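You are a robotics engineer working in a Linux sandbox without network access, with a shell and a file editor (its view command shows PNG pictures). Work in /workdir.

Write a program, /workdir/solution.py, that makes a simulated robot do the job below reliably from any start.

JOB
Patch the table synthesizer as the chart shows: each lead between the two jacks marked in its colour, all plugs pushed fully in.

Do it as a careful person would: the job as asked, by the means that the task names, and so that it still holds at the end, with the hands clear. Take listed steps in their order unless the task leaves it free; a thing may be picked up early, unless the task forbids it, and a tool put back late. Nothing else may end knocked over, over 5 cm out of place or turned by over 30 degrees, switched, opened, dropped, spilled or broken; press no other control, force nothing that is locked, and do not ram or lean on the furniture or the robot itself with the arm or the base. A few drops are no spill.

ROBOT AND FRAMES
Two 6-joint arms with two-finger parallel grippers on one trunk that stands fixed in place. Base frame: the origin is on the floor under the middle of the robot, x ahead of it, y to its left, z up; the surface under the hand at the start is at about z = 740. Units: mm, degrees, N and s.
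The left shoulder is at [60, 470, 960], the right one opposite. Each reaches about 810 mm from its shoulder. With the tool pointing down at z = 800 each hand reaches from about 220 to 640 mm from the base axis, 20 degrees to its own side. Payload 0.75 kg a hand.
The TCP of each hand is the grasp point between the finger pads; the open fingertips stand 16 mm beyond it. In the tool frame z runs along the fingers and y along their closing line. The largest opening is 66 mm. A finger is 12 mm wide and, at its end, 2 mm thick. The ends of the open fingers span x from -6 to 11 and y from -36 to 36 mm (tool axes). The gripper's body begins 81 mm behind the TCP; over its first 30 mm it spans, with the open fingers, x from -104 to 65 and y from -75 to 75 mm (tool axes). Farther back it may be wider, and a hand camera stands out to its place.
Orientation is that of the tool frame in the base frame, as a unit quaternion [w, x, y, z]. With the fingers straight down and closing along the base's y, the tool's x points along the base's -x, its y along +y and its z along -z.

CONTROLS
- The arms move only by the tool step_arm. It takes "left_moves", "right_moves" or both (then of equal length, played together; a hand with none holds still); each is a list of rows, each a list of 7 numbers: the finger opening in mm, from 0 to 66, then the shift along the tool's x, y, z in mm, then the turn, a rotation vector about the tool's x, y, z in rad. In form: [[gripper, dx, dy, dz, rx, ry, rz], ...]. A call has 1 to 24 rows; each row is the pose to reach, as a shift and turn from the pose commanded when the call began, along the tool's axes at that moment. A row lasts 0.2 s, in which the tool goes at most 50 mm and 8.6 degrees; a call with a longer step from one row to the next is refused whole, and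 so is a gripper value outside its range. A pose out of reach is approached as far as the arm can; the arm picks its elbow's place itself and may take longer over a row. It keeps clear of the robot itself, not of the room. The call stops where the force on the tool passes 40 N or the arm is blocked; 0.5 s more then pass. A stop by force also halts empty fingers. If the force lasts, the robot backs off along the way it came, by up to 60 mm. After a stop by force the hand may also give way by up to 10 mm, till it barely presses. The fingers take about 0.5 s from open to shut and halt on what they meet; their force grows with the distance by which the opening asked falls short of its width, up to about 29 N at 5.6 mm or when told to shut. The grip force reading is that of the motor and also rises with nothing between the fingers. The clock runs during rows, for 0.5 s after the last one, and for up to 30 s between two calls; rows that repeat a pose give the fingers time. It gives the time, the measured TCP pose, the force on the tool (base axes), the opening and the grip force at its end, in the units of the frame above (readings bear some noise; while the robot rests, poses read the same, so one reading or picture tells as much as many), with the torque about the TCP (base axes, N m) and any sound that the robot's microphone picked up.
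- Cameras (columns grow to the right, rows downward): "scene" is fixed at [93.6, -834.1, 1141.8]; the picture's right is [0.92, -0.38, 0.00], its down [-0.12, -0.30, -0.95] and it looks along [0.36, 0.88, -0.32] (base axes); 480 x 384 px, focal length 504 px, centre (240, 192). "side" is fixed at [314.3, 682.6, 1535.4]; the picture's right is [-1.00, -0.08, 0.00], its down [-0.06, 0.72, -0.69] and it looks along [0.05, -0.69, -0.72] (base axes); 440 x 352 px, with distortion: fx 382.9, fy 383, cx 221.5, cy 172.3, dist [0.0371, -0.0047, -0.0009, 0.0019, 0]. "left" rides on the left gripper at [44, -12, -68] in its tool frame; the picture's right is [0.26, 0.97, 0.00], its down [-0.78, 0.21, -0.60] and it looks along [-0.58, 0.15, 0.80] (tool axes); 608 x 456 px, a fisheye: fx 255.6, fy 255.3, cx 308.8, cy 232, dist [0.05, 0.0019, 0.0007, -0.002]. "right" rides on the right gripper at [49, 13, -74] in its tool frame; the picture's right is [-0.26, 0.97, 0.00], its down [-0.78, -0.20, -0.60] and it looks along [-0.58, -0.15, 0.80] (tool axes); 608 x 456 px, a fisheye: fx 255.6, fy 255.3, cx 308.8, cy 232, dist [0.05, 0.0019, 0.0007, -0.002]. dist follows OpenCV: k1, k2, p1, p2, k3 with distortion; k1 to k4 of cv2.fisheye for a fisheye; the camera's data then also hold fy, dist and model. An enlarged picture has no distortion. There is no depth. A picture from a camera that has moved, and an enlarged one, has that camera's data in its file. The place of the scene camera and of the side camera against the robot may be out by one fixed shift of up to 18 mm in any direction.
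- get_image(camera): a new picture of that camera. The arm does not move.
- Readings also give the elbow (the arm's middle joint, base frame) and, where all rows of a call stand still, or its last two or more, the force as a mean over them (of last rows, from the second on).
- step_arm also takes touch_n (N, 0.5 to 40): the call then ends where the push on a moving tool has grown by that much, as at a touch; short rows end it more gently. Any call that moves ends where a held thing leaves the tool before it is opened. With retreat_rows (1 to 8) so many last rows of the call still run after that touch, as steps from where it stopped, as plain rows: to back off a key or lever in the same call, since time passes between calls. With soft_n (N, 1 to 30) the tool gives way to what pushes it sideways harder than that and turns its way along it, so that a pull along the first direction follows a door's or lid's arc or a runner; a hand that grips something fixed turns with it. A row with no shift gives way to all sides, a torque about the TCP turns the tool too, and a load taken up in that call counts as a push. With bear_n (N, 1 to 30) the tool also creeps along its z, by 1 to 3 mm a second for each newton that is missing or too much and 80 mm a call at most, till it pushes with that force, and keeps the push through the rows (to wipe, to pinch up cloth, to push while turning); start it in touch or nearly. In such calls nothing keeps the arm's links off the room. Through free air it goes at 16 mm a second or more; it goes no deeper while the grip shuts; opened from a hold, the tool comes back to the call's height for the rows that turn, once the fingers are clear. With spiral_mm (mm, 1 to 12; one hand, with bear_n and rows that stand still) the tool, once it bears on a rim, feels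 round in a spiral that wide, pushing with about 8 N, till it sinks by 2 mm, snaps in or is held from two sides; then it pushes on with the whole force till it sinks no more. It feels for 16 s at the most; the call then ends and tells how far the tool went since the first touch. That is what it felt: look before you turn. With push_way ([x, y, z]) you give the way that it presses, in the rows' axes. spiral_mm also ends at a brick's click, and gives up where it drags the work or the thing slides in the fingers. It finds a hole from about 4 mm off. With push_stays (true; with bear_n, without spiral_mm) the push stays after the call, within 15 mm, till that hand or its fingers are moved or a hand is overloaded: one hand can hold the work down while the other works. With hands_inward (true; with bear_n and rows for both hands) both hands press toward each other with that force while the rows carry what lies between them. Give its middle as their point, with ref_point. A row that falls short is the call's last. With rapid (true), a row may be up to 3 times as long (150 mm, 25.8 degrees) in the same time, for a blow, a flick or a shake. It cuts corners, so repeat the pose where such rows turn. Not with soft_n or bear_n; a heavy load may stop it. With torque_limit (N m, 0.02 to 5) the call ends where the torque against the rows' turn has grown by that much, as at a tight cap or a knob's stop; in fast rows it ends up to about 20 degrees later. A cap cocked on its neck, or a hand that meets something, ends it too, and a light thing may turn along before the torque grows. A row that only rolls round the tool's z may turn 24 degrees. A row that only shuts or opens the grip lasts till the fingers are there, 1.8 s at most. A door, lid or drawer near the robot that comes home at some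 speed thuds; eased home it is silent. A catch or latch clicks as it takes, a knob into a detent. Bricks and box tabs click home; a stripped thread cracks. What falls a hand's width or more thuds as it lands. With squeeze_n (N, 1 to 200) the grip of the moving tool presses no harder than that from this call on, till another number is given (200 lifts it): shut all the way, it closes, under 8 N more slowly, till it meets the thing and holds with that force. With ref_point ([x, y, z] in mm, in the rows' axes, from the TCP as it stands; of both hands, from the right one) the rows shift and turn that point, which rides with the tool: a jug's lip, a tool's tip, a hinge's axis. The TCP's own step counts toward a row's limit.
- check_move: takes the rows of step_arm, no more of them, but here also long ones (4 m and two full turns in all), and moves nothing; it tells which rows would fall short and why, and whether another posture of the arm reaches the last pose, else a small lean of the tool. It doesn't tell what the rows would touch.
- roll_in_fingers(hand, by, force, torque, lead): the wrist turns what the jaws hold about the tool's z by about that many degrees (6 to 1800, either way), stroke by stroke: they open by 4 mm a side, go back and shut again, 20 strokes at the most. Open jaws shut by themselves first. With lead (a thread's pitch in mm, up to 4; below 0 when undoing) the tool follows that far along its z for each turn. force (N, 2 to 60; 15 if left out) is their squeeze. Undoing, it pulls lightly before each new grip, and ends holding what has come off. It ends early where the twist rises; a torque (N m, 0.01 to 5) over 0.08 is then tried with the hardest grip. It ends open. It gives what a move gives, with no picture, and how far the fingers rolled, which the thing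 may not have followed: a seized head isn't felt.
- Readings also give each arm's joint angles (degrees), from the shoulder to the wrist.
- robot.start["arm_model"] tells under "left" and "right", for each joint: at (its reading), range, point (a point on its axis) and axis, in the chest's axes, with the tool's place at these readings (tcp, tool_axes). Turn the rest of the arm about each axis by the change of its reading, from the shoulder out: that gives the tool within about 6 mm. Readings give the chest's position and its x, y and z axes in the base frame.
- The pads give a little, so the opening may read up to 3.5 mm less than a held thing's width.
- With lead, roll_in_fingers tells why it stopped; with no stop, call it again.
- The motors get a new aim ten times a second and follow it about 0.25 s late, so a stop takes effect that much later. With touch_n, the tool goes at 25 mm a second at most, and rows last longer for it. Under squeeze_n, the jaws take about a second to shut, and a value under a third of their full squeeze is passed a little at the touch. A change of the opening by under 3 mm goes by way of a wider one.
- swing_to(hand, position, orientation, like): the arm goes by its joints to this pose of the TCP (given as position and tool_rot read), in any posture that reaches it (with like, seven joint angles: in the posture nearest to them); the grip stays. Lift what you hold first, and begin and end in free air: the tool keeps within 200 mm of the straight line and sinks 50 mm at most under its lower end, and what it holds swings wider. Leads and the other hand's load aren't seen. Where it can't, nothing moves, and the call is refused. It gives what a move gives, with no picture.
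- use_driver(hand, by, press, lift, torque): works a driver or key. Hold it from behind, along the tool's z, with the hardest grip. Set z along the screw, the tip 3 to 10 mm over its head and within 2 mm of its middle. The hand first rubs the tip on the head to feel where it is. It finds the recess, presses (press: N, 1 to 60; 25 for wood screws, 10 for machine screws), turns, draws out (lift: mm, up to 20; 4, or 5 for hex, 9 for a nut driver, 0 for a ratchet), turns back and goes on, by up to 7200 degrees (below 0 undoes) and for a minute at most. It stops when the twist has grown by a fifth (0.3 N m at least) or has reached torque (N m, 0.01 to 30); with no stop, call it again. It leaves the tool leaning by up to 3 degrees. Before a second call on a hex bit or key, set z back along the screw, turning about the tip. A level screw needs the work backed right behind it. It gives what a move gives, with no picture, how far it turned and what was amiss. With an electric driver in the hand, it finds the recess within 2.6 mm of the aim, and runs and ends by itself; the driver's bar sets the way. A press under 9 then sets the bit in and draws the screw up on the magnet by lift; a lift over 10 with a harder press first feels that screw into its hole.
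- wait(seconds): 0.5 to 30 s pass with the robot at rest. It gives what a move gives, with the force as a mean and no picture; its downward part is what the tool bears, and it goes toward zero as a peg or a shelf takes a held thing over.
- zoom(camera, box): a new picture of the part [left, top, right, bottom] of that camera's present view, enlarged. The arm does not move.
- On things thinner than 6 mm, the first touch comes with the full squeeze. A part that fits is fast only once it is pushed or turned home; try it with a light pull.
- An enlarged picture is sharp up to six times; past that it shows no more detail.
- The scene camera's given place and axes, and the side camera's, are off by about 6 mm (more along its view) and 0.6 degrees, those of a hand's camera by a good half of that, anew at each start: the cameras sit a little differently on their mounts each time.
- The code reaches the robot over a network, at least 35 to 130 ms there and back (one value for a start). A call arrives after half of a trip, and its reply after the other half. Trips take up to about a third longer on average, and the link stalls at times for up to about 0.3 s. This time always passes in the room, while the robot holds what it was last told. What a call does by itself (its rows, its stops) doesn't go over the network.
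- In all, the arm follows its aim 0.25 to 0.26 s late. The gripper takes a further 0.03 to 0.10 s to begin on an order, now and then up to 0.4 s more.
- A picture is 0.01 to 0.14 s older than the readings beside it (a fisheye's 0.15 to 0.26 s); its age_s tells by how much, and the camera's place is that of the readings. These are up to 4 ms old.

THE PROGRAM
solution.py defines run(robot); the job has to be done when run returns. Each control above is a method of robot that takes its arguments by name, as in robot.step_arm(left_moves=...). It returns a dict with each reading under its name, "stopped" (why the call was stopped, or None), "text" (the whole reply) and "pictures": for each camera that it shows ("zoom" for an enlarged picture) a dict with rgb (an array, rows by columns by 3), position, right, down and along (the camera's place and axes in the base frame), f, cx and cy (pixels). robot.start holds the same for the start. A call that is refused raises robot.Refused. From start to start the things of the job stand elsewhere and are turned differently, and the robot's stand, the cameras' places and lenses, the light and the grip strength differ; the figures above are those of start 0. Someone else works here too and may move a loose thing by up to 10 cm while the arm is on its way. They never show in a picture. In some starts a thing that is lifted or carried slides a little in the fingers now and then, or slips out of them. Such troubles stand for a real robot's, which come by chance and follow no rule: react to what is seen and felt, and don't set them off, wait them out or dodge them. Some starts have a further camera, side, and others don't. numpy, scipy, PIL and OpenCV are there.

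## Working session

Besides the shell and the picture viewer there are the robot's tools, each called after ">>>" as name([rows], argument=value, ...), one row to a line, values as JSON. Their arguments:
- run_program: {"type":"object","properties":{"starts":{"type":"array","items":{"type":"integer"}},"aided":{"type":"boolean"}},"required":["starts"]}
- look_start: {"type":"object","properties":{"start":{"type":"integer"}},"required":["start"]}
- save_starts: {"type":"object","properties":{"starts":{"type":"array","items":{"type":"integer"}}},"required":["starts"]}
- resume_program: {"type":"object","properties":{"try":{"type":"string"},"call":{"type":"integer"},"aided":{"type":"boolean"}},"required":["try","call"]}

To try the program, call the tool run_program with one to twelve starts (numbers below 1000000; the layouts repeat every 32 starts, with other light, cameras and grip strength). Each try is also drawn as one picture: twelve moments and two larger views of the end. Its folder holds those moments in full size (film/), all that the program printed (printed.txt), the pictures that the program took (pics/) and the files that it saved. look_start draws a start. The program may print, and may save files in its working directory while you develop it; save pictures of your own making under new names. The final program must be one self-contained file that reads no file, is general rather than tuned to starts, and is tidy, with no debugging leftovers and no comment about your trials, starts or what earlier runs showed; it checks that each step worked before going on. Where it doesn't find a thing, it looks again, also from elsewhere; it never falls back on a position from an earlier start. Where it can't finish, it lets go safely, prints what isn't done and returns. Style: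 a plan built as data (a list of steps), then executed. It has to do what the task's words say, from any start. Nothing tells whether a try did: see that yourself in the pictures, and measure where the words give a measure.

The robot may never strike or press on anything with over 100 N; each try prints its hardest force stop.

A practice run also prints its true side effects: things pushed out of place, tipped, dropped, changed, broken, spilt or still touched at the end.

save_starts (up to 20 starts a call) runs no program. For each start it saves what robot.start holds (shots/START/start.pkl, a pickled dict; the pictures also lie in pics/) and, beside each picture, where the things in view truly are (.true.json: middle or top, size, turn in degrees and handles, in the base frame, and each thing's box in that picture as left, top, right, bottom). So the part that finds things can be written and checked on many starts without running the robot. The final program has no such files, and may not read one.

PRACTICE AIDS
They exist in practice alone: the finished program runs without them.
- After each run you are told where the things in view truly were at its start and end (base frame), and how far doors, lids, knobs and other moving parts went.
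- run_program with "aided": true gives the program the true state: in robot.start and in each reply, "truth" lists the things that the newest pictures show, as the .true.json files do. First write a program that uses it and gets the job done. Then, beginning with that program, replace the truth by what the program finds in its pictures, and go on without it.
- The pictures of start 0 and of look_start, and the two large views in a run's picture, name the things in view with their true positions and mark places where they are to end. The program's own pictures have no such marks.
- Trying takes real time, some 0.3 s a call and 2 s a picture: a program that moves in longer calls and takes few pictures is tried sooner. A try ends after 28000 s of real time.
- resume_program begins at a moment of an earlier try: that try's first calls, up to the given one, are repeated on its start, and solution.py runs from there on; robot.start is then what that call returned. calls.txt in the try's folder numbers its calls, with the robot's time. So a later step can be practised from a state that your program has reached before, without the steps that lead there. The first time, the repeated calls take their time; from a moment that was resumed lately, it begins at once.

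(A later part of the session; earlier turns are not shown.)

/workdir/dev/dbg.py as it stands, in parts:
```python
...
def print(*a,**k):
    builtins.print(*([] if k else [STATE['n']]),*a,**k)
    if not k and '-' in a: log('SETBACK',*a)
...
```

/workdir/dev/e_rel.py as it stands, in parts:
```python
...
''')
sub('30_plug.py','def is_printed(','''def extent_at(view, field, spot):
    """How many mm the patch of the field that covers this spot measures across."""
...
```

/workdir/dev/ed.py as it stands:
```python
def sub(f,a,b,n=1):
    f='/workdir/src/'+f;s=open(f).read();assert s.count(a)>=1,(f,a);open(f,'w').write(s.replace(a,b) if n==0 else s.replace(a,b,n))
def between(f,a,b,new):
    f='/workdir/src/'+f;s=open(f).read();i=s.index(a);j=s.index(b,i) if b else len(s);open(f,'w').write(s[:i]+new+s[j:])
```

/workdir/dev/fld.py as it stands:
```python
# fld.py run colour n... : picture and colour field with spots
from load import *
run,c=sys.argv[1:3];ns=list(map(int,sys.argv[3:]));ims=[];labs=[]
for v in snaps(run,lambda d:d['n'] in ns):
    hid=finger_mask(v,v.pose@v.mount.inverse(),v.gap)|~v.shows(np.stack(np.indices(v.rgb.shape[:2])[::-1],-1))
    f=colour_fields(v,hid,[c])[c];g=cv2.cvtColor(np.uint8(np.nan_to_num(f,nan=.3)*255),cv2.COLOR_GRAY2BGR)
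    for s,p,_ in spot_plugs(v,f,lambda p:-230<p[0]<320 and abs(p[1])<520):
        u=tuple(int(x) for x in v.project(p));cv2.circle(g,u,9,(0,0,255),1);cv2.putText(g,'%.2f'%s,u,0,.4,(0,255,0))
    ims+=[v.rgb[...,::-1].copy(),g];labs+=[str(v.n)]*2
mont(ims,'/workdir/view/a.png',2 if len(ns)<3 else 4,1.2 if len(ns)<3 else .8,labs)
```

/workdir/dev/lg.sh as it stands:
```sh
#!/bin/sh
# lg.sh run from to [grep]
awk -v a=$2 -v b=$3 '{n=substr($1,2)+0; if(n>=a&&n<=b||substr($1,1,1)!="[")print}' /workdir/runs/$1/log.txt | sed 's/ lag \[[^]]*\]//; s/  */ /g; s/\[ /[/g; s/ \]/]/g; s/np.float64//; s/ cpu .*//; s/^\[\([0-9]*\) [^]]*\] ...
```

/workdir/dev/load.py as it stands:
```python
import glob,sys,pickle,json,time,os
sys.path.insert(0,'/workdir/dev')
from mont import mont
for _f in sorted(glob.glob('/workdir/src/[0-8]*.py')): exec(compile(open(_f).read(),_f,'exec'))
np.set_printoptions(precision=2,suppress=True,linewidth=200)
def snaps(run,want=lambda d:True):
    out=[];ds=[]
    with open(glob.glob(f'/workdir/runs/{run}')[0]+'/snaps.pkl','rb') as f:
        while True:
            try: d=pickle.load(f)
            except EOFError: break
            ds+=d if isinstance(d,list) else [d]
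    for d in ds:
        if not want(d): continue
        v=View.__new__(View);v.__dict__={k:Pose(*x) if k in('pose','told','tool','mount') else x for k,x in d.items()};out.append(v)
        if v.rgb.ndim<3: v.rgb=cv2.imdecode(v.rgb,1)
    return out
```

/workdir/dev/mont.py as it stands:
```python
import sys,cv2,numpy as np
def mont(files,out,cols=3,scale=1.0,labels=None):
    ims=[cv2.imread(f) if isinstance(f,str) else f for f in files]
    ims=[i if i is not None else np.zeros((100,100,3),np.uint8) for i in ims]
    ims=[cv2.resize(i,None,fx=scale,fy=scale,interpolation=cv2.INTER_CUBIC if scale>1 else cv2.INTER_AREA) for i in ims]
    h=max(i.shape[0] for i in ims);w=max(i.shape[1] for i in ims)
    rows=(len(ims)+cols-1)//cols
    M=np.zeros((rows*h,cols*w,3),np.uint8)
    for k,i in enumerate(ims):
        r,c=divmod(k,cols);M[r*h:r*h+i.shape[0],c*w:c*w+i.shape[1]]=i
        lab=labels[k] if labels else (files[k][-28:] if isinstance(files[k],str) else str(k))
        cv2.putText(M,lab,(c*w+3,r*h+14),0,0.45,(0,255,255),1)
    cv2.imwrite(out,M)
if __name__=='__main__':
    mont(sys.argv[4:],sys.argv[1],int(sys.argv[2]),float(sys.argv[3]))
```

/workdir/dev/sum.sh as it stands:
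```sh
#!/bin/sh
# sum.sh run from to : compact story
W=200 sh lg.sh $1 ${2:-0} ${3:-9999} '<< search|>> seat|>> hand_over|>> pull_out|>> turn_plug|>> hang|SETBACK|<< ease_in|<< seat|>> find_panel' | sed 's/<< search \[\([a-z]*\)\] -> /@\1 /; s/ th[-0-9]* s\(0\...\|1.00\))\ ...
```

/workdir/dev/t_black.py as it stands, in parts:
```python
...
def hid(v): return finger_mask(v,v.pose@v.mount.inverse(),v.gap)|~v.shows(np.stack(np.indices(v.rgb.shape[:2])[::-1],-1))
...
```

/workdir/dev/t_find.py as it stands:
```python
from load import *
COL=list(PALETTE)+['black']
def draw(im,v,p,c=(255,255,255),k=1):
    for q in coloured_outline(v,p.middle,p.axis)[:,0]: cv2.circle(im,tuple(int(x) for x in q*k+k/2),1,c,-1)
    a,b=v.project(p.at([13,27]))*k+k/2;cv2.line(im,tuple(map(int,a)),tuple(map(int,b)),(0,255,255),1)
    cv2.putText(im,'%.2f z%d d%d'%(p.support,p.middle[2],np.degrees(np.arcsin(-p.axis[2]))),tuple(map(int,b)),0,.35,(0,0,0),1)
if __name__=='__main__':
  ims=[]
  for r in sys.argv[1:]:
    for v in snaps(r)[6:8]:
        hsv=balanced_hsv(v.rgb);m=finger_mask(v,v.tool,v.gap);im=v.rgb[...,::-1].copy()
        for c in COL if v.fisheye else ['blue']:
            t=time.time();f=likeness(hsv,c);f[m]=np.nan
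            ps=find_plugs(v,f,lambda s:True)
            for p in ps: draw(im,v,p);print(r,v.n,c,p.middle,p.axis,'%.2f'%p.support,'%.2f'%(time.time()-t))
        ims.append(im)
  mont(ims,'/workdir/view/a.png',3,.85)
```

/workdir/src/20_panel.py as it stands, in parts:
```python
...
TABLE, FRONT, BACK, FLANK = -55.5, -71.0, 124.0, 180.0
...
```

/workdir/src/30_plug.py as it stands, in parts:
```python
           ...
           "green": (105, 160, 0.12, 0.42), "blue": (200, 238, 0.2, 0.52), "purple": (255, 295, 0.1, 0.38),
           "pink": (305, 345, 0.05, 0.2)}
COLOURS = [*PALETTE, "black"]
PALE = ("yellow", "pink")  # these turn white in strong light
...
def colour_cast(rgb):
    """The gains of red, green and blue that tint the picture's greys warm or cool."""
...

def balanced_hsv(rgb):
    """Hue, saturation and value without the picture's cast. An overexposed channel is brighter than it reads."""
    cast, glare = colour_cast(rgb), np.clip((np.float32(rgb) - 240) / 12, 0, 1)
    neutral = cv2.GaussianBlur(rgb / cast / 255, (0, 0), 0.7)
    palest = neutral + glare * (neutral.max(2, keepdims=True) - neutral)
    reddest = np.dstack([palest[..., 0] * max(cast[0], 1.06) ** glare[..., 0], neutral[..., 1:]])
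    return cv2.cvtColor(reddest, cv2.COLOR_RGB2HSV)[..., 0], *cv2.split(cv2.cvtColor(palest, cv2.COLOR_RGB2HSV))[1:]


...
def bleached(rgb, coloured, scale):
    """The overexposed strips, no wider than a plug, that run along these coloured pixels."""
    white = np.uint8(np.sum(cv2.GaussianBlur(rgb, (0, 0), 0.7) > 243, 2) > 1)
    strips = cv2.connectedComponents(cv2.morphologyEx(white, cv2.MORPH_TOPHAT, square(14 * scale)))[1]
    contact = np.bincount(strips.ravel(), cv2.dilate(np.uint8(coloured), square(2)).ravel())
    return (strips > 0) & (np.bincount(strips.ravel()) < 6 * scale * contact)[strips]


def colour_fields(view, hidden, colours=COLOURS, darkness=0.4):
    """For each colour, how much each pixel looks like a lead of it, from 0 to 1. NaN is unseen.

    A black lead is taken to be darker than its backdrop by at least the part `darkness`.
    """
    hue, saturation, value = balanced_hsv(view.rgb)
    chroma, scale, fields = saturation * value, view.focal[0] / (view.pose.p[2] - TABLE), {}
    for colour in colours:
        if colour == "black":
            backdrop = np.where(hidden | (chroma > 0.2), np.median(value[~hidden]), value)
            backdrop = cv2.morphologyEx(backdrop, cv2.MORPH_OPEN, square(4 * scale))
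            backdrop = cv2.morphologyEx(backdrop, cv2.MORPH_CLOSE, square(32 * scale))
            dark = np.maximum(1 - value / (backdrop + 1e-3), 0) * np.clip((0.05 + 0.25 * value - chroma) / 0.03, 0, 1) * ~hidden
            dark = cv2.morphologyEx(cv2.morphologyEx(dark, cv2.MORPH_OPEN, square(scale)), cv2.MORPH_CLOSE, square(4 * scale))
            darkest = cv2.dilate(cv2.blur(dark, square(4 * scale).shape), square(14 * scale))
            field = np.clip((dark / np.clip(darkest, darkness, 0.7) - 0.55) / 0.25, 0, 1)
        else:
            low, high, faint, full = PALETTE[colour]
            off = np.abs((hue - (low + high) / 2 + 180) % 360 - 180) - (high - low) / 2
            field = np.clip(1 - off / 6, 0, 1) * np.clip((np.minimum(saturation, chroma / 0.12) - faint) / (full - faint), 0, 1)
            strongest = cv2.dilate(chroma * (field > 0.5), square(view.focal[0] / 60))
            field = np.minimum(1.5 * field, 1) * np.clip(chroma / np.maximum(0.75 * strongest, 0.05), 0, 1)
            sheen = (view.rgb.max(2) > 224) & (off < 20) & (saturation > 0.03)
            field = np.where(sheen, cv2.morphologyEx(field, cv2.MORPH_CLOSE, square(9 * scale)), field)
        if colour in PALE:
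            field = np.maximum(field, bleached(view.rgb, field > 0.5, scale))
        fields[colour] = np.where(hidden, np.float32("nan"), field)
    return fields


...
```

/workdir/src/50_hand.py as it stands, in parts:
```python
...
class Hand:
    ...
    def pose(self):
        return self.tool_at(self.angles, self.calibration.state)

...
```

View /workdir/view/a.png

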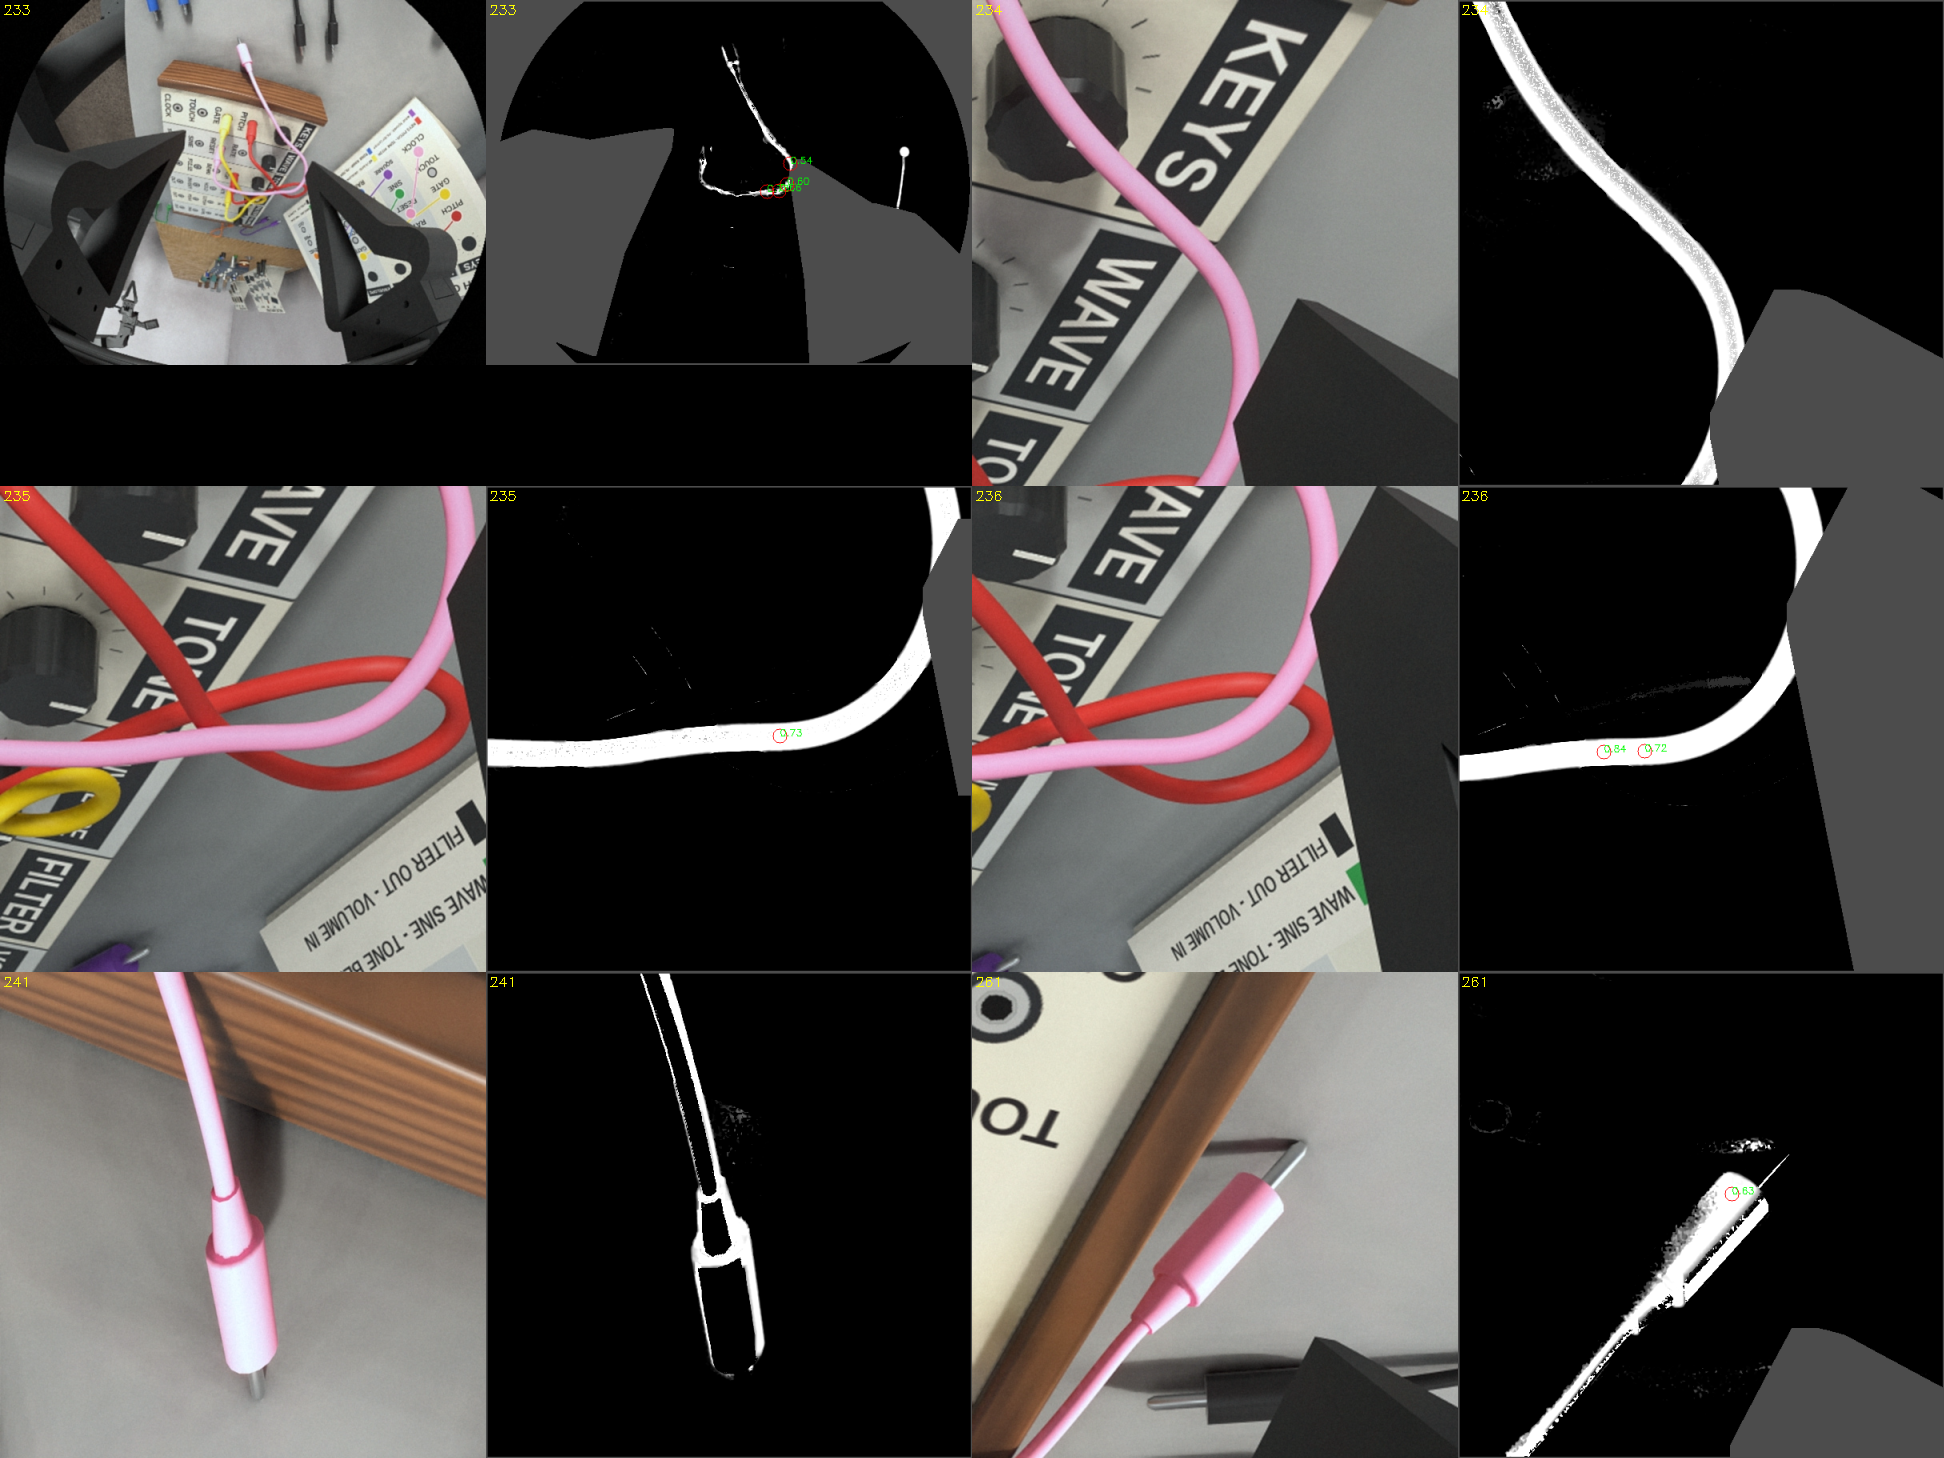

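```bash
cd /workdir/dev && python3 - <<'E'
from load import *
for n,y,xs in ((241,420,range(255,345,5)),(261,330,range(270,370,5))):
  v=snaps('029_start326',lambda d:d['n']==n)[0]
  h,s,val=balanced_hsv(v.rgb);print(colour_cast(v.rgb),v.focal[0]/(v.pose.p[2]-TABLE))
  f=colour_fields(v,np.zeros(h.shape,bool),['pink'])['pink']
  for x in xs: print(x,v.rgb[y,x],'%.0f %.2f %.2f  f %.2f'%(h[y,x],s[y,x],val[y,x],f[y,x]))
E
cat t_col.py t_glare.py
```

```text
[1.01 1.01 0.98] 4.040871901945551
255 [140 137 132] 10 0.02 0.54  f 0.00
260 [136 131 130] 330 0.03 0.52  f 0.00
265 [140 131 128] 355 0.06 0.54  f 0.00
270 [223 183 208] 313 0.17 0.83  f 1.00
275 [241 219 247] 278 0.14 0.99  f 0.00
280 [239 233 252] 250 0.11 1.01  f 0.00
285 [237 237 255] 235 0.10 1.02  f 0.00
290 [236 242 253] 224 0.10 1.02  f 0.00
295 [239 250 254] 207 0.10 1.02  f 0.00
300 [240 251 255] 208 0.10 1.02  f 0.00
305 [236 245 254] 216 0.10 1.02  f 0.00
310 [237 240 255] 229 0.10 1.02  f 0.00
315 [240 240 255] 236 0.10 1.02  f 0.00
320 [235 227 250] 252 0.12 1.00  f 0.00
325 [234 215 242] 270 0.14 0.97  f 0.00
330 [238 199 231] 298 0.16 0.92  f 0.00
335 [237 174 206] 324 0.26 0.91  f 1.00
340 [197 123 147] 337 0.36 0.76  f 1.00
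[1.01 1.01 0.98] 7.855317629507177
270 [146  73  83] 349 0.50 0.57  f 0.42
275 [149  73  84] 349 0.51 0.58  f 0.40
280 [150  74  85] 349 0.50 0.58  f 0.45
285 [146  73  83] 350 0.50 0.57  f 0.35
290 [149  74  88] 347 0.50 0.58  f 0.92
295 [152  77  91] 347 0.50 0.58  f 1.00
300 [157  82  98] 345 0.47 0.61  f 1.00
305 [191 107 131] 340 0.44 0.74  f 1.00
310 [227 135 164] 338 0.41 0.87  f 1.00
315 [235 148 181] 334 0.37 0.92  f 1.00
320 [240 171 204] 326 0.29 0.94  f 1.00
325 [239 185 220] 314 0.22 0.93  f 0.77
330 [242 205 237] 301 0.16 0.94  f 0.29
335 [243 222 247] 288 0.13 0.99  f 0.29
340 [241 243 254] 242 0.07 1.02  f 1.00
345 [242 254 254] 212 0.06 1.02  f 1.00
350 [243 255 255] 219 0.06 1.02  f 1.00
355 [243 253 253] 226 0.05 1.01  f 1.00
360 [242 243 247] 254 0.04 0.96  f 0.00
365 [179 171 171] 327 0.04 0.69  f 0.00
# detection under synthetic casts, old and new
from load import *
from t_black import hid
import re
from multiprocessing import Pool
OLD=dict(globals());exec(open('/tmp/old_plug.py').read(),OLD)
if not os.path.exists('/tmp/colset.pkl'):
    out=[];rng=np.random.default_rng(0)
    for run in sorted(glob.glob('../runs/018_*')+glob.glob('../runs/02*')):
        log=open(run+'/log.txt').read();run=run.split('/')[-1];T={}
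        for m in re.finditer(r'^\[(\d+) .*<< close_up \[.*, (\w+)\] -> \[\[Plug\(\[(.*?)\] \[(.*?)\] th\S+ s([\d.]+)',log,re.M):
            if float(m[5])>.6: T[int(m[1])]=(m[2],np.array(m[3].split(),float),np.array(m[4].split(),float),float(m[5]))
        keep=set(rng.permutation(list(T))[:9])|set([n for n in T if T[n][0]=='pink'][1:3])
        for v in snaps(run,lambda d:d['n'] in keep): out.append((run,{k:(x.R,x.p) if isinstance(x,Pose) else x for k,x in v.__dict__.items()},T[v.n]))
    pickle.dump(out,open('/tmp/colset.pkl','wb'))
D=pickle.load(open('/tmp/colset.pkl','rb'))
CASTS=dict(asis=None,warm=((1.25,.97,.78),1),warmbright=((1.25,.97,.78),1.4),cool=((.82,1.02,1.16),1),coolbright=((.82,1.02,1.16),1.4),bright=((1,1,1),1.6),dark=((1,1,1),.55))
def recast(rgb,c):
    if c is None: return rgb
    g=np.float32(rgb[::4,::4]).reshape(-1,3)+1;g=g[(g.max(1)>70)&(g.max(1)<250)&(g.min(1)>.6*g.max(1))];c0=np.median(g/g.mean(1,keepdims=True),0)
    return np.uint8(np.clip(rgb/c0*c[0]*min(c[1],205/np.median(g.mean(1))),0,255))
def one(i):
    run,d,(c,m,a,s)=D[i];v=View.__new__(View);v.__dict__={k:Pose(*x) if k in('pose','told','tool','mount') else x for k,x in d.items()};rgb=v.rgb;h=hid(v);r=[]
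    for k,cs in CASTS.items():
        v.rgb=recast(rgb,cs)
        for G in ((OLD,globals()) if len(sys.argv)>1 else (globals(),)):
            P=[p for p in find_plugs(v,G['colour_fields'](v,h,[c])[c],lambda p:norm(np.cross(p-m,unit(p-v.pose.p)))<30,c=="black") if norm(np.cross(p.middle-m,unit(m-v.pose.p)))<3 and p.axis@a>.9]
            r.append(P[0].support if P else 0)
    return r
if __name__=='__main__':
    R=np.array(Pool(2).map(one,range(len(D)))).reshape(len(D),len(CASTS),-1);pickle.dump(R,open('/tmp/colres.pkl','wb'))
    print(' '*10,*['%-15s'%k for k in CASTS])
    for c in COLOURS:
        k=[d[2][0]==c for d in D];print('%-6s %3d'%(c,sum(k)),*['%-15s'%' '.join('%d/%.0f'%((R[k,j,g]<.45).sum(),100*R[k,j,g].mean()) for g in range(R.shape[2])) for j in range(len(CASTS))])
from t_sight import *
old_fields=colour_fields
def grown(view,field):
    def square(pixels): return np.ones((int(pixels) // 2 * 2 + 3,) * 2)
    scale=view.focal[0] / (view.pose.p[2] - TABLE)
    burnt=np.uint8(np.median(cv2.GaussianBlur(view.rgb,(0,0),.7),2)>243)
    burnt-=cv2.morphologyEx(burnt,cv2.MORPH_OPEN,square(14*scale))
    labels=cv2.connectedComponents(burnt)[1]
    seeds=cv2.dilate(np.uint8(field>.5),np.ones((5,5)))
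    touch=np.bincount(labels.ravel(),seeds.ravel());area=np.bincount(labels.ravel())
    ok=touch>np.sqrt(area)*.7;ok[0]=0
    g=np.maximum(field,ok[labels]).astype(np.float32)
    return g
if __name__=='__main__':
    run,c=sys.argv[1:3];ns=list(map(int,sys.argv[3:]));ims=[];labs=[]
    for v in snaps(run,lambda d:d['n'] in ns):
        f=grown(v,colour_fields(v,hid(v),[c])[c]);g=cv2.cvtColor(np.uint8(np.nan_to_num(f,nan=.3)*255),cv2.COLOR_GRAY2BGR)
        for s,p,_ in spot_plugs(v,f,lambda p:-230<p[0]<320 and abs(p[1])<520)[:5]:
            u=tuple(int(x) for x in v.project(p));cv2.circle(g,u,9,(0,0,255),1);cv2.putText(g,'%.2f'%s,u,0,.5,(0,255,0))
        im=v.rgb[...,::-1].copy()
        if not v.fisheye:
            from t_find import draw
            for p in find_plugs(v,f,lambda p:True,False): draw(g,v,p);print(v.n,p.middle,p.axis,p.support)
        ims+=[im,g];labs+=[str(v.n)]*2
    mont(ims,'/workdir/view/a.png',4,.7,labs)
```

```bash
cd /workdir/dev && cat > t_ceil.py <<'E'
from load import *
from multiprocessing import Pool
def one(d):
    run=d.split('/')[-1];c={'left':[],'right':[]}
    for v in snaps(run,lambda d:d['by'] in('look','close_up','survey','read_chart','heights_of_plugs')):
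        c[v.hand].append(cv2.blur(v.rgb,(5,5)).reshape(-1,3).max(0))
    return run,[np.sort(c[h],0)[-2] for h in c]
for r,c in Pool(2).map(one,sorted(glob.glob('../runs/02[26789]*'))): print(r,*c)
E
python3 t_ceil.py; ls /tmp/*.pkl /tmp/old_plug.py
```

```text
022_start107 [255 255 241] [255 255 255]
022_start162 [255 255 255] [255 255 255]
022_start27 [251 250 253] [255 255 255]
022_start28 [255 255 255] [255 255 255]
022_start69 [246 244 226] [255 255 255]
022_start73 [255 255 249] [253 245 231]
022_start74 [252 246 235] [255 244 227]
022_start80 [255 255 255] [255 248 253]
026_start107 [255 253 223] [255 255 255]
026_start224 [255 255 255] [255 255 255]
026_start225 [255 255 255] [254 249 243]
026_start226 [255 255 254] [255 255 255]
026_start228 [255 255 255] [255 255 255]
026_start235 [255 255 255] [255 255 253]
026_start236 [255 255 255] [255 255 255]
026_start240 [255 255 255] [255 255 255]
026_start254 [255 255 255] [255 255 255]
026_start259 [255 255 255] [255 255 255]
026_start31 [255 255 255] [255 255 255]
026_start8 [215 250 254] [255 255 255]
027_start226 [255 255 255] [255 255 253]
027_start235 [255 255 255] [255 255 254]
027_start236 [255 255 255] [255 255 255]
027_start263 [255 255 255] [250 241 238]
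027_start271 [255 255 255] [255 255 250]
027_start277 [255 255 255] [255 255 255]
027_start31 [255 255 255] [255 255 255]
027_start56 [255 255 255] [255 255 255]
028_start294 [255 255 255] [255 255 255]
028_start301 [255 255 255] [255 255 255]
028_start302 [255 255 255] [255 255 255]
028_start305 [255 255 254] [255 248 238]
028_start306 [251 252 254] [255 255 255]
028_start307 [255 255 255] [255 255 255]
028_start308 [255 255 254] [255 255 246]
028_start310 [255 255 255] [255 255 255]
028_start311 [255 255 255] [255 255 255]
028_start313 [255 255 255] [255 255 255]
028_start314 [255 255 255] [255 255 255]
028_start317 [255 255 251] [255 254 254]
029_start294 [255 255 255] [255 255 255]
029_start301 [255 255 255] [255 255 253]
029_start308 [255 255 255] [255 254 235]
029_start317 [255 255 251] [255 254 251]
029_start326 [255 255 255] [255 255 255]
029_start335 [255 255 255] [248 245 241]
029_start343 [248 244 242] [255 255 253]
029_start70 [255 255 255] [254 255 255]
/tmp/bk.pkl
/tmp/bk3.pkl
/tmp/bk5.pkl
/tmp/cast.pkl
/tmp/cast2.pkl
/tmp/colres.pkl
/tmp/colset.pkl
/tmp/old_plug.py
```

```bash
cd /workdir/dev && cp ../src/30_plug.py /tmp/old_plug.py && cat > e_ceil.py <<'E'
from ed import *
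sub('30_plug.py','''def balanced_hsv(rgb):''','''def exposure(rgb):
    """How near each channel is to the level at which this picture cuts it off, from 0 to 1."""
    return np.float32(rgb) / np.maximum(cv2.blur(rgb, (3, 3)).max((0, 1)), 220)


def balanced_hsv(rgb):''')
sub('30_plug.py','np.clip((np.float32(rgb) - 240) / 12, 0, 1)','np.clip((exposure(rgb) - 0.94) / 0.045, 0, 1)')
sub('30_plug.py','cv2.GaussianBlur(rgb, (0, 0), 0.7) > 243','cv2.GaussianBlur(exposure(rgb), (0, 0), 0.7) > 0.95')
E
PYTHONPATH=. python3 e_ceil.py; cat > t_cmp.py <<'E'
# old vs new best support on all recorded close-ups and looks of some colours
from load import *
from t_black import hid
from multiprocessing import Pool
OLD=dict(globals());exec(open('/tmp/old_plug.py').read(),OLD)
CS=sys.argv[2].split(',')
def one(d):
    run=d.split('/')[-1];out=[]
    for v in snaps(run,lambda d:d['by']=='close_up' and d['tag'] in CS):
        h=hid(v);r=[]
        for G in (OLD,globals()):
            P=G['find_plugs'](v,G['colour_fields'](v,h,[v.tag])[v.tag],lambda p:True,False);r.append(P[0].support if P else 0)
        out.append((run,v.n,v.tag,*r))
    return out
R=sum(Pool(2).map(one,sorted(glob.glob('../runs/'+sys.argv[1]+'*'))),[])
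for c in CS:
    A=np.array([r[3:] for r in R if r[2]==c]);A=A[A.max(1)>.4];print(c,len(A),A.mean(0).round(3).tolist(),(A>.55).sum(0),(A>.7).sum(0))
for r in R:
    if abs(r[3]-r[4])>.1 and max(r[3:])>.5: print(*r[:3],'%.2f %.2f'%r[3:])
E
time python3 t_cmp.py '02[2679]' pink,yellow,orange
```

```text
pink 320 [0.755, 0.782] [270 285] [208 212]
yellow 211 [0.863, 0.863] [205 204] [199 199]
orange 185 [0.925, 0.925] [185 185] [184 184]
026_start226 479 pink 0.00 0.57
029_start326 241 pink 0.00 0.81
029_start326 255 pink 0.00 0.63
029_start326 262 pink 0.00 0.65
029_start326 314 pink 0.00 0.65
029_start326 315 pink 0.42 0.66
029_start326 316 pink 0.00 0.63
029_start326 321 pink 0.00 0.71
029_start326 324 pink 0.43 0.66
029_start326 325 pink 0.00 0.69
029_start326 329 pink 0.58 0.78
029_start326 333 pink 0.46 0.70
029_start326 389 pink 0.00 0.57
029_start326 394 pink 0.00 0.60
029_start326 401 pink 0.41 0.54
029_start326 471 pink 0.00 0.72
real	2m25.566s
user	4m22.639s
sys	0m1.961s
```

```bash
cd /workdir/dev && python3 fld.py 029_start326 pink 233 261 389 394 401 255
```

```text
(no output)
```

View /workdir/view/a.png

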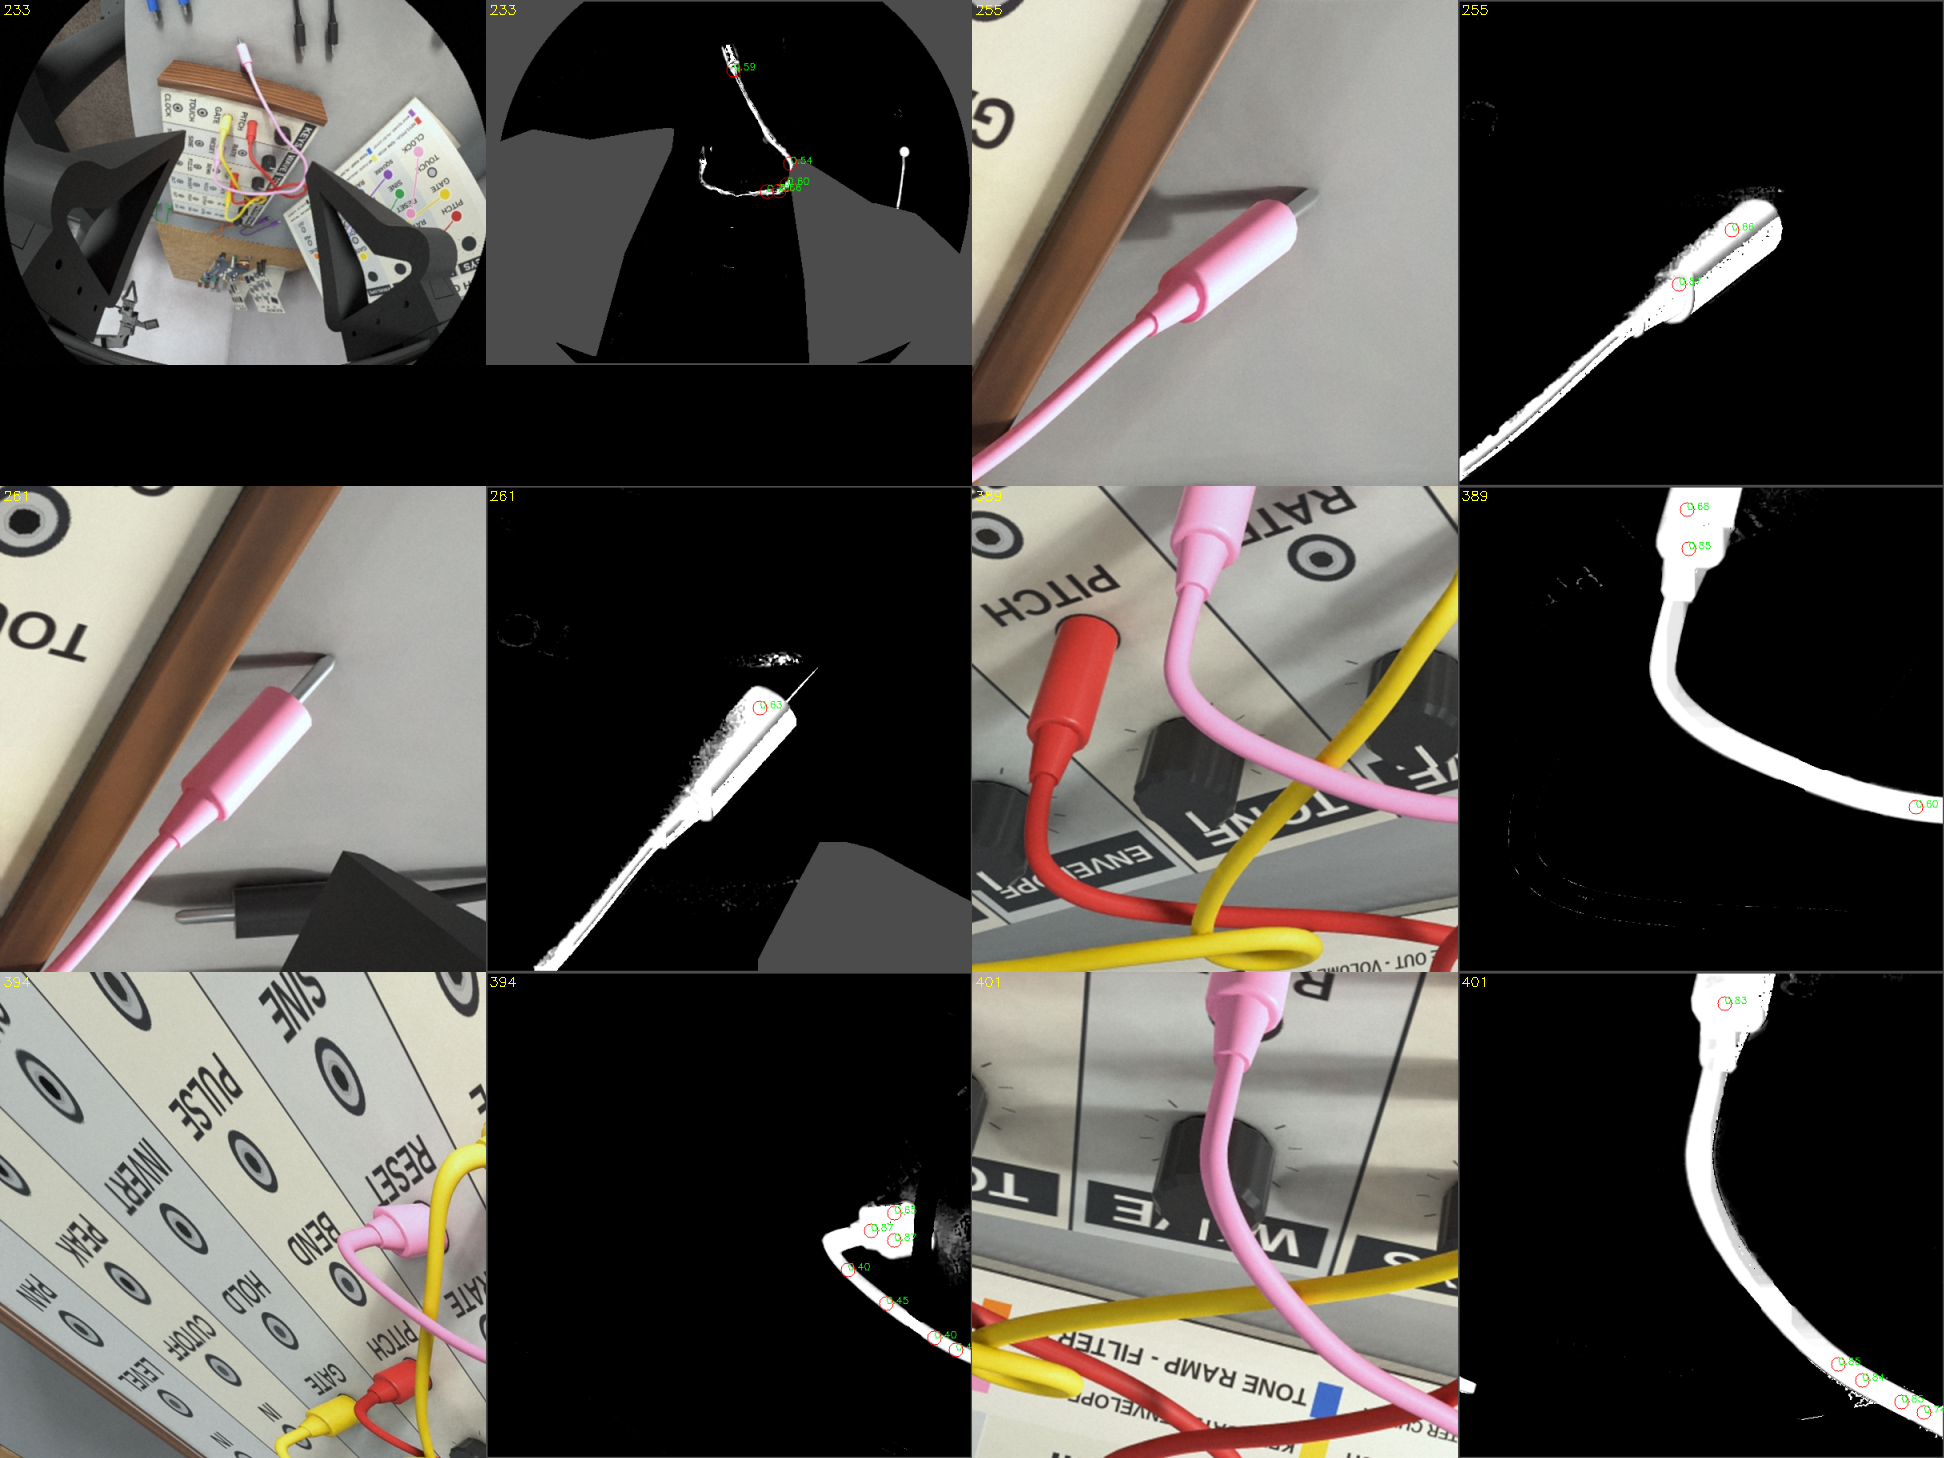

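```bash
cd /workdir/dev && cp ../src/30_plug.py /tmp/old_plug.py && cat > e_ceil2.py <<'E'
from ed import *
sub('30_plug.py','''        if colour in PALE:
            field = np.maximum(field, bleached(view.rgb, field > 0.5, scale))
''','')
sub('30_plug.py','''            sheen = (view.rgb.max(2) > 224)''','''            if colour in PALE:
                field = np.maximum(field, bleached(view.rgb, field > 0.3, scale))
            sheen = (exposure(view.rgb).max(2) > 0.88)''')
sub('30_plug.py','(305, 345, 0.05, 0.2)','(305, 350, 0.05, 0.2)')
E
PYTHONPATH=. python3 e_ceil2.py; time python3 t_cmp.py '02[2679]' pink,yellow,orange,red
```

```text
pink 323 [0.775, 0.765] [285 275] [212 216]
yellow 211 [0.863, 0.861] [204 205] [199 199]
orange 185 [0.925, 0.925] [185 185] [184 184]
red 207 [0.876, 0.876] [207 207] [207 207]
022_start73 254 pink 0.54 0.42
026_start226 332 pink 0.59 0.00
026_start240 212 pink 0.68 0.57
027_start226 234 pink 0.84 0.94
029_start326 255 pink 0.63 0.83
029_start326 261 pink 0.59 0.80
029_start326 330 pink 0.50 0.70
real	2m58.414s
user	5m31.718s
sys	0m1.461s
```

```bash
cd /workdir/dev && PYTHONPATH=. python3 - <<'E'
from ed import *
sub('30_plug.py','(305, 350, 0.05, 0.2)','(305, 345, 0.05, 0.2)')
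E
python3 t_cmp.py '02[2679]' pink; PYTHONPATH=. python3 - <<'E'
from ed import *
sub('30_plug.py','''            off = np.abs((hue''','''            if colour == "pink":  # it is deeper and redder in the shade
                high = high + 6 * np.clip((saturation - 0.35) / 0.1, 0, 1) * (saturation < 0.62)
            off = np.abs((hue''')
E
python3 t_cmp.py '02[2679]' pink
```

```text
pink 322 [0.777, 0.781] [285 285] [212 215]
029_start326 330 pink 0.50 0.71
pink 322 [0.777, 0.784] [285 286] [212 218]
027_start226 231 pink 0.80 0.92
027_start226 234 pink 0.84 0.95
029_start326 255 pink 0.63 0.86
029_start326 261 pink 0.59 0.84
029_start326 330 pink 0.50 0.72
```

```bash
cd /workdir/dev && for r in $(ls ../runs | grep '^02[0-9]'); do sh sum.sh $r | grep 'seat16l' | sed "s/^/$r /; s/@blue.*seat16l//"; done; W=200 sh lg.sh 029_start70 380 402 | sed 's/strain [0-9.]* //; s/array//' | head -50; python3 show.py 029_start70 380-399
```

```text
020_start88 348  th41 T OK
020_start98 144  th44 T OK
021_start130 672  th43 T T OK
021_start22 368  th44 T OK
021_start23 365  th42 T OK
021_start25 363  th46 T OK
021_start26 386  th49 T OK
021_start7 412  th41 T OK
022_start162 375  th40 T OK
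022_start28 350  th41 T OK
022_start69 338  th45 T OK
022_start73 387  th38 T OK
022_start74 502  th44 T OK
022_start80 422  th43 T OK
026_start224 348  th40 T OK
026_start225 371  th44 T OK
026_start226 629  th41 T OK
026_start240 413  th45 T OK
026_start31 695  th40 T OK
026_start8 367  th43 T OK
027_start226 377  th43 T OK
027_start263 358  th39 T OK
027_start271 342  th35 T OK
027_start277 364  th41 T OK
027_start31 366  th41 T OK
027_start56 353  th39 T OK
028_start301 382  th46 T OK
028_start302 355  th42 T OK
028_start305 400  th41 T OK
028_start307 351  th41 T OK
028_start310 387  th39 T OK
028_start311 381  th43 T T OK
028_start313 362  th36 T OK
028_start314 376  th42 T OK
029_start301 380  th49 T OK
029_start335 361  th38 T OK
029_start343 405  th49 422 FINDPANEL F F 448 SETBACK patch blue - the plug lies askew in the fingers
029_start70 370  th46 F F F F F 435 SETBACK patch blue - the pin would not enter its jack
380 << held_plug [l, Plug([5.3 0. 8.4] [0.76 0. 0.65] th50 s0.00)] -> Plug([4.3 -0.1 8.] [0.71 0.02 0.7] th46 s0.50)
380 >> seat [l, Plug([4.3 -0.1 8.] [0.71 0.02 0.7] th46 s0.50), 16, blue]
381 l move [40. -70.1 54.6] err [-0.5 0.9 -3.2] [0.4 -0.1 -0.1] F [3.1, -1.5, 1.7] gap 10.3 31.5 {'rest': 1, 'pace': 32}
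382 l bearings True [0.7 0.8 -0.1] [0.05 -0.07 0.06] (0.5, 1.5) panel [500.5 7. 795.6] 3.48
383 l move [52.9 -85.9 36.5] err [3.2 0.6 2.7] [0.4 -0.5 0.2] F [-8.0, 8.3, 3.6] gap 10.3 31.9 {'pace': 15, 'rest': 1}
384 l bearings True [0.3 0.7 -0.] [-0.03 -0.01 0.05] (0.5, 1.5) panel [500.5 6.6 795.5] 3.45
385 << held_plug [l, Plug([4.3 -0.1 8.] [0.71 0.02 0.7] th46 s0.50)] -> Plug([4.1 0. 8.4] [0.77 0.01 0.64] th51 s0.62)
386 l move [53.3 -87.8 39.6] err [3.8 -1.3 10.3] [-0.4 -1. -0.2] F [9.0, -6.2, 0.6] gap 10.3 32.1 {'pace': 3}
387 l move [52.6 -86.6 31.3] err [3. -0.2 6.1] [-0.3 -1.2 -0.1] F [5.0, -3.9, 8.0] gap 10.3 32.1 {'pace': 3, 'push': ([-0., -0., -2.])}
388 l move [44.9 -89.8 26.3] err [-4.4 -3.4 1.1] [0.3 -0.2 -0.8] F [-2.5, 1.7, 9.6] gap 10.3 32.0 {'pace': 3, 'push': ([-2.5 , 0.65, -3.5])}
389 l move [46.9 -88.4 26.] err [-2.4 -2. 0.8] [-0.2 0.3 -0.] F [-2.1, -4.2, 8.1] gap 10.3 31.7 {'pace': 3, 'push': ([2.5 , 2.5 , -4.24])}
390 l move [47. -88.5 25.9] err [-2.3 -2.1 0.9] [-0.2 -0.1 -0.3] F [1.6, -5.2, 9.4] gap 10.3 32.4 {'pace': 3, 'push': ([2.5 , 2.5 , -5.25])}
391 l move [47.1 -88.4 25.9] err [-2.2 -2. 1.] [-0.3 0. -0.2] F [-0.8, -3.0, 11.0] gap 10.3 31.9 {'pace': 3, 'push': ([2.5 , 2.5 , -6.64])}
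392 l move [47.4 -88.2 25.6] err [-2. -1.8 0.7] [-0.5 0.1 -0.1] F [0.7, -6.5, 13.8] gap 10.3 32.0 {'pace': 3, 'push': ([2.5 , 2.5 , -8.55])}
392 << ease_in [l, Plug([4.1 0. 8.4] [0.77 0.01 0.64] th51 s0.62), -60, [48. -84. 0.]] -> False
393 l move [46.1 -86.5 38.4] err [-1.3 1.7 -2.2] [0.1 0.2 0.1] F [4.0, -1.6, -2.9] gap 10.3 31.5 {'pace': 15, 'push': ([0., 0., 0.])}
394 l move [47.8 -84.9 31.4] err [-1.5 1.5 -2.7] [0.1 0.4 -0.1] F [-6.7, 6.4, 4.3] gap 10.3 32.2 {'pace': 15, 'rest': 1}
395 l bearings True [0.1 0.1 0.1] [0.08 -0.02 0.02] (0.5, 1.5) panel [500.5 6.5 795.6] 3.44
396 << held_plug [l, Plug([4.1 0. 8.4] [0.77 0.01 0.64] th51 s0.62)] -> Plug([4.1 -0. 8.3] [0.8 0. 0.61] th53 s0.62)
397 l move [49. -87.3 32.7] err [-0.5 -0.8 3.5] [-0.3 -0. -0.2] F [7.2, -5.7, -1.2] gap 10.3 32.2 {'pace': 3}
398 l move [50.1 -89. 30.3] err [0.5 -2.4 5.1] [-0.3 -0.7 -0.3] F [0.7, -1.2, 4.7] gap 10.3 32.3 {'pace': 3, 'push': ([-0., -0., -2.])}
399 l move [48.5 -87.6 25.5] err [-1. -1.1 0.3] [-0.1 -0.3 -0.3] F [3.6, -3.8, 12.2] gap 10.3 32.0 {'pace': 3, 'push': ([-1.44, 2.5 , -3.5])}
400 l move [49.1 -87. 25.6] err [-0.3 -0.5 1.] [-0. -0.5 -0.3] F [-4.2, 2.1, 10.5] gap 10.3 31.8 {'pace': 3, 'push': ([1.2 , 1.84, -4.24])}
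401 l move [49.4 -87.2 25.7] err [-0.1 -0.7 1.1] [-0. -0.6 -0.3] F [2.3, -1.8, 8.8] gap 10.3 32.1 {'pace': 3, 'push': ([0.1 , 0.8 , -5.25])}
402 l move [49.4 -86.7 25.] err [-0. -0.3 0.4] [0.1 -0.5 -0.1] F [-3.0, 0.7, 10.4] gap 10.3 32.3 {'pace': 3, 'push': ([-0.37, 1.07, -6.64])}
```

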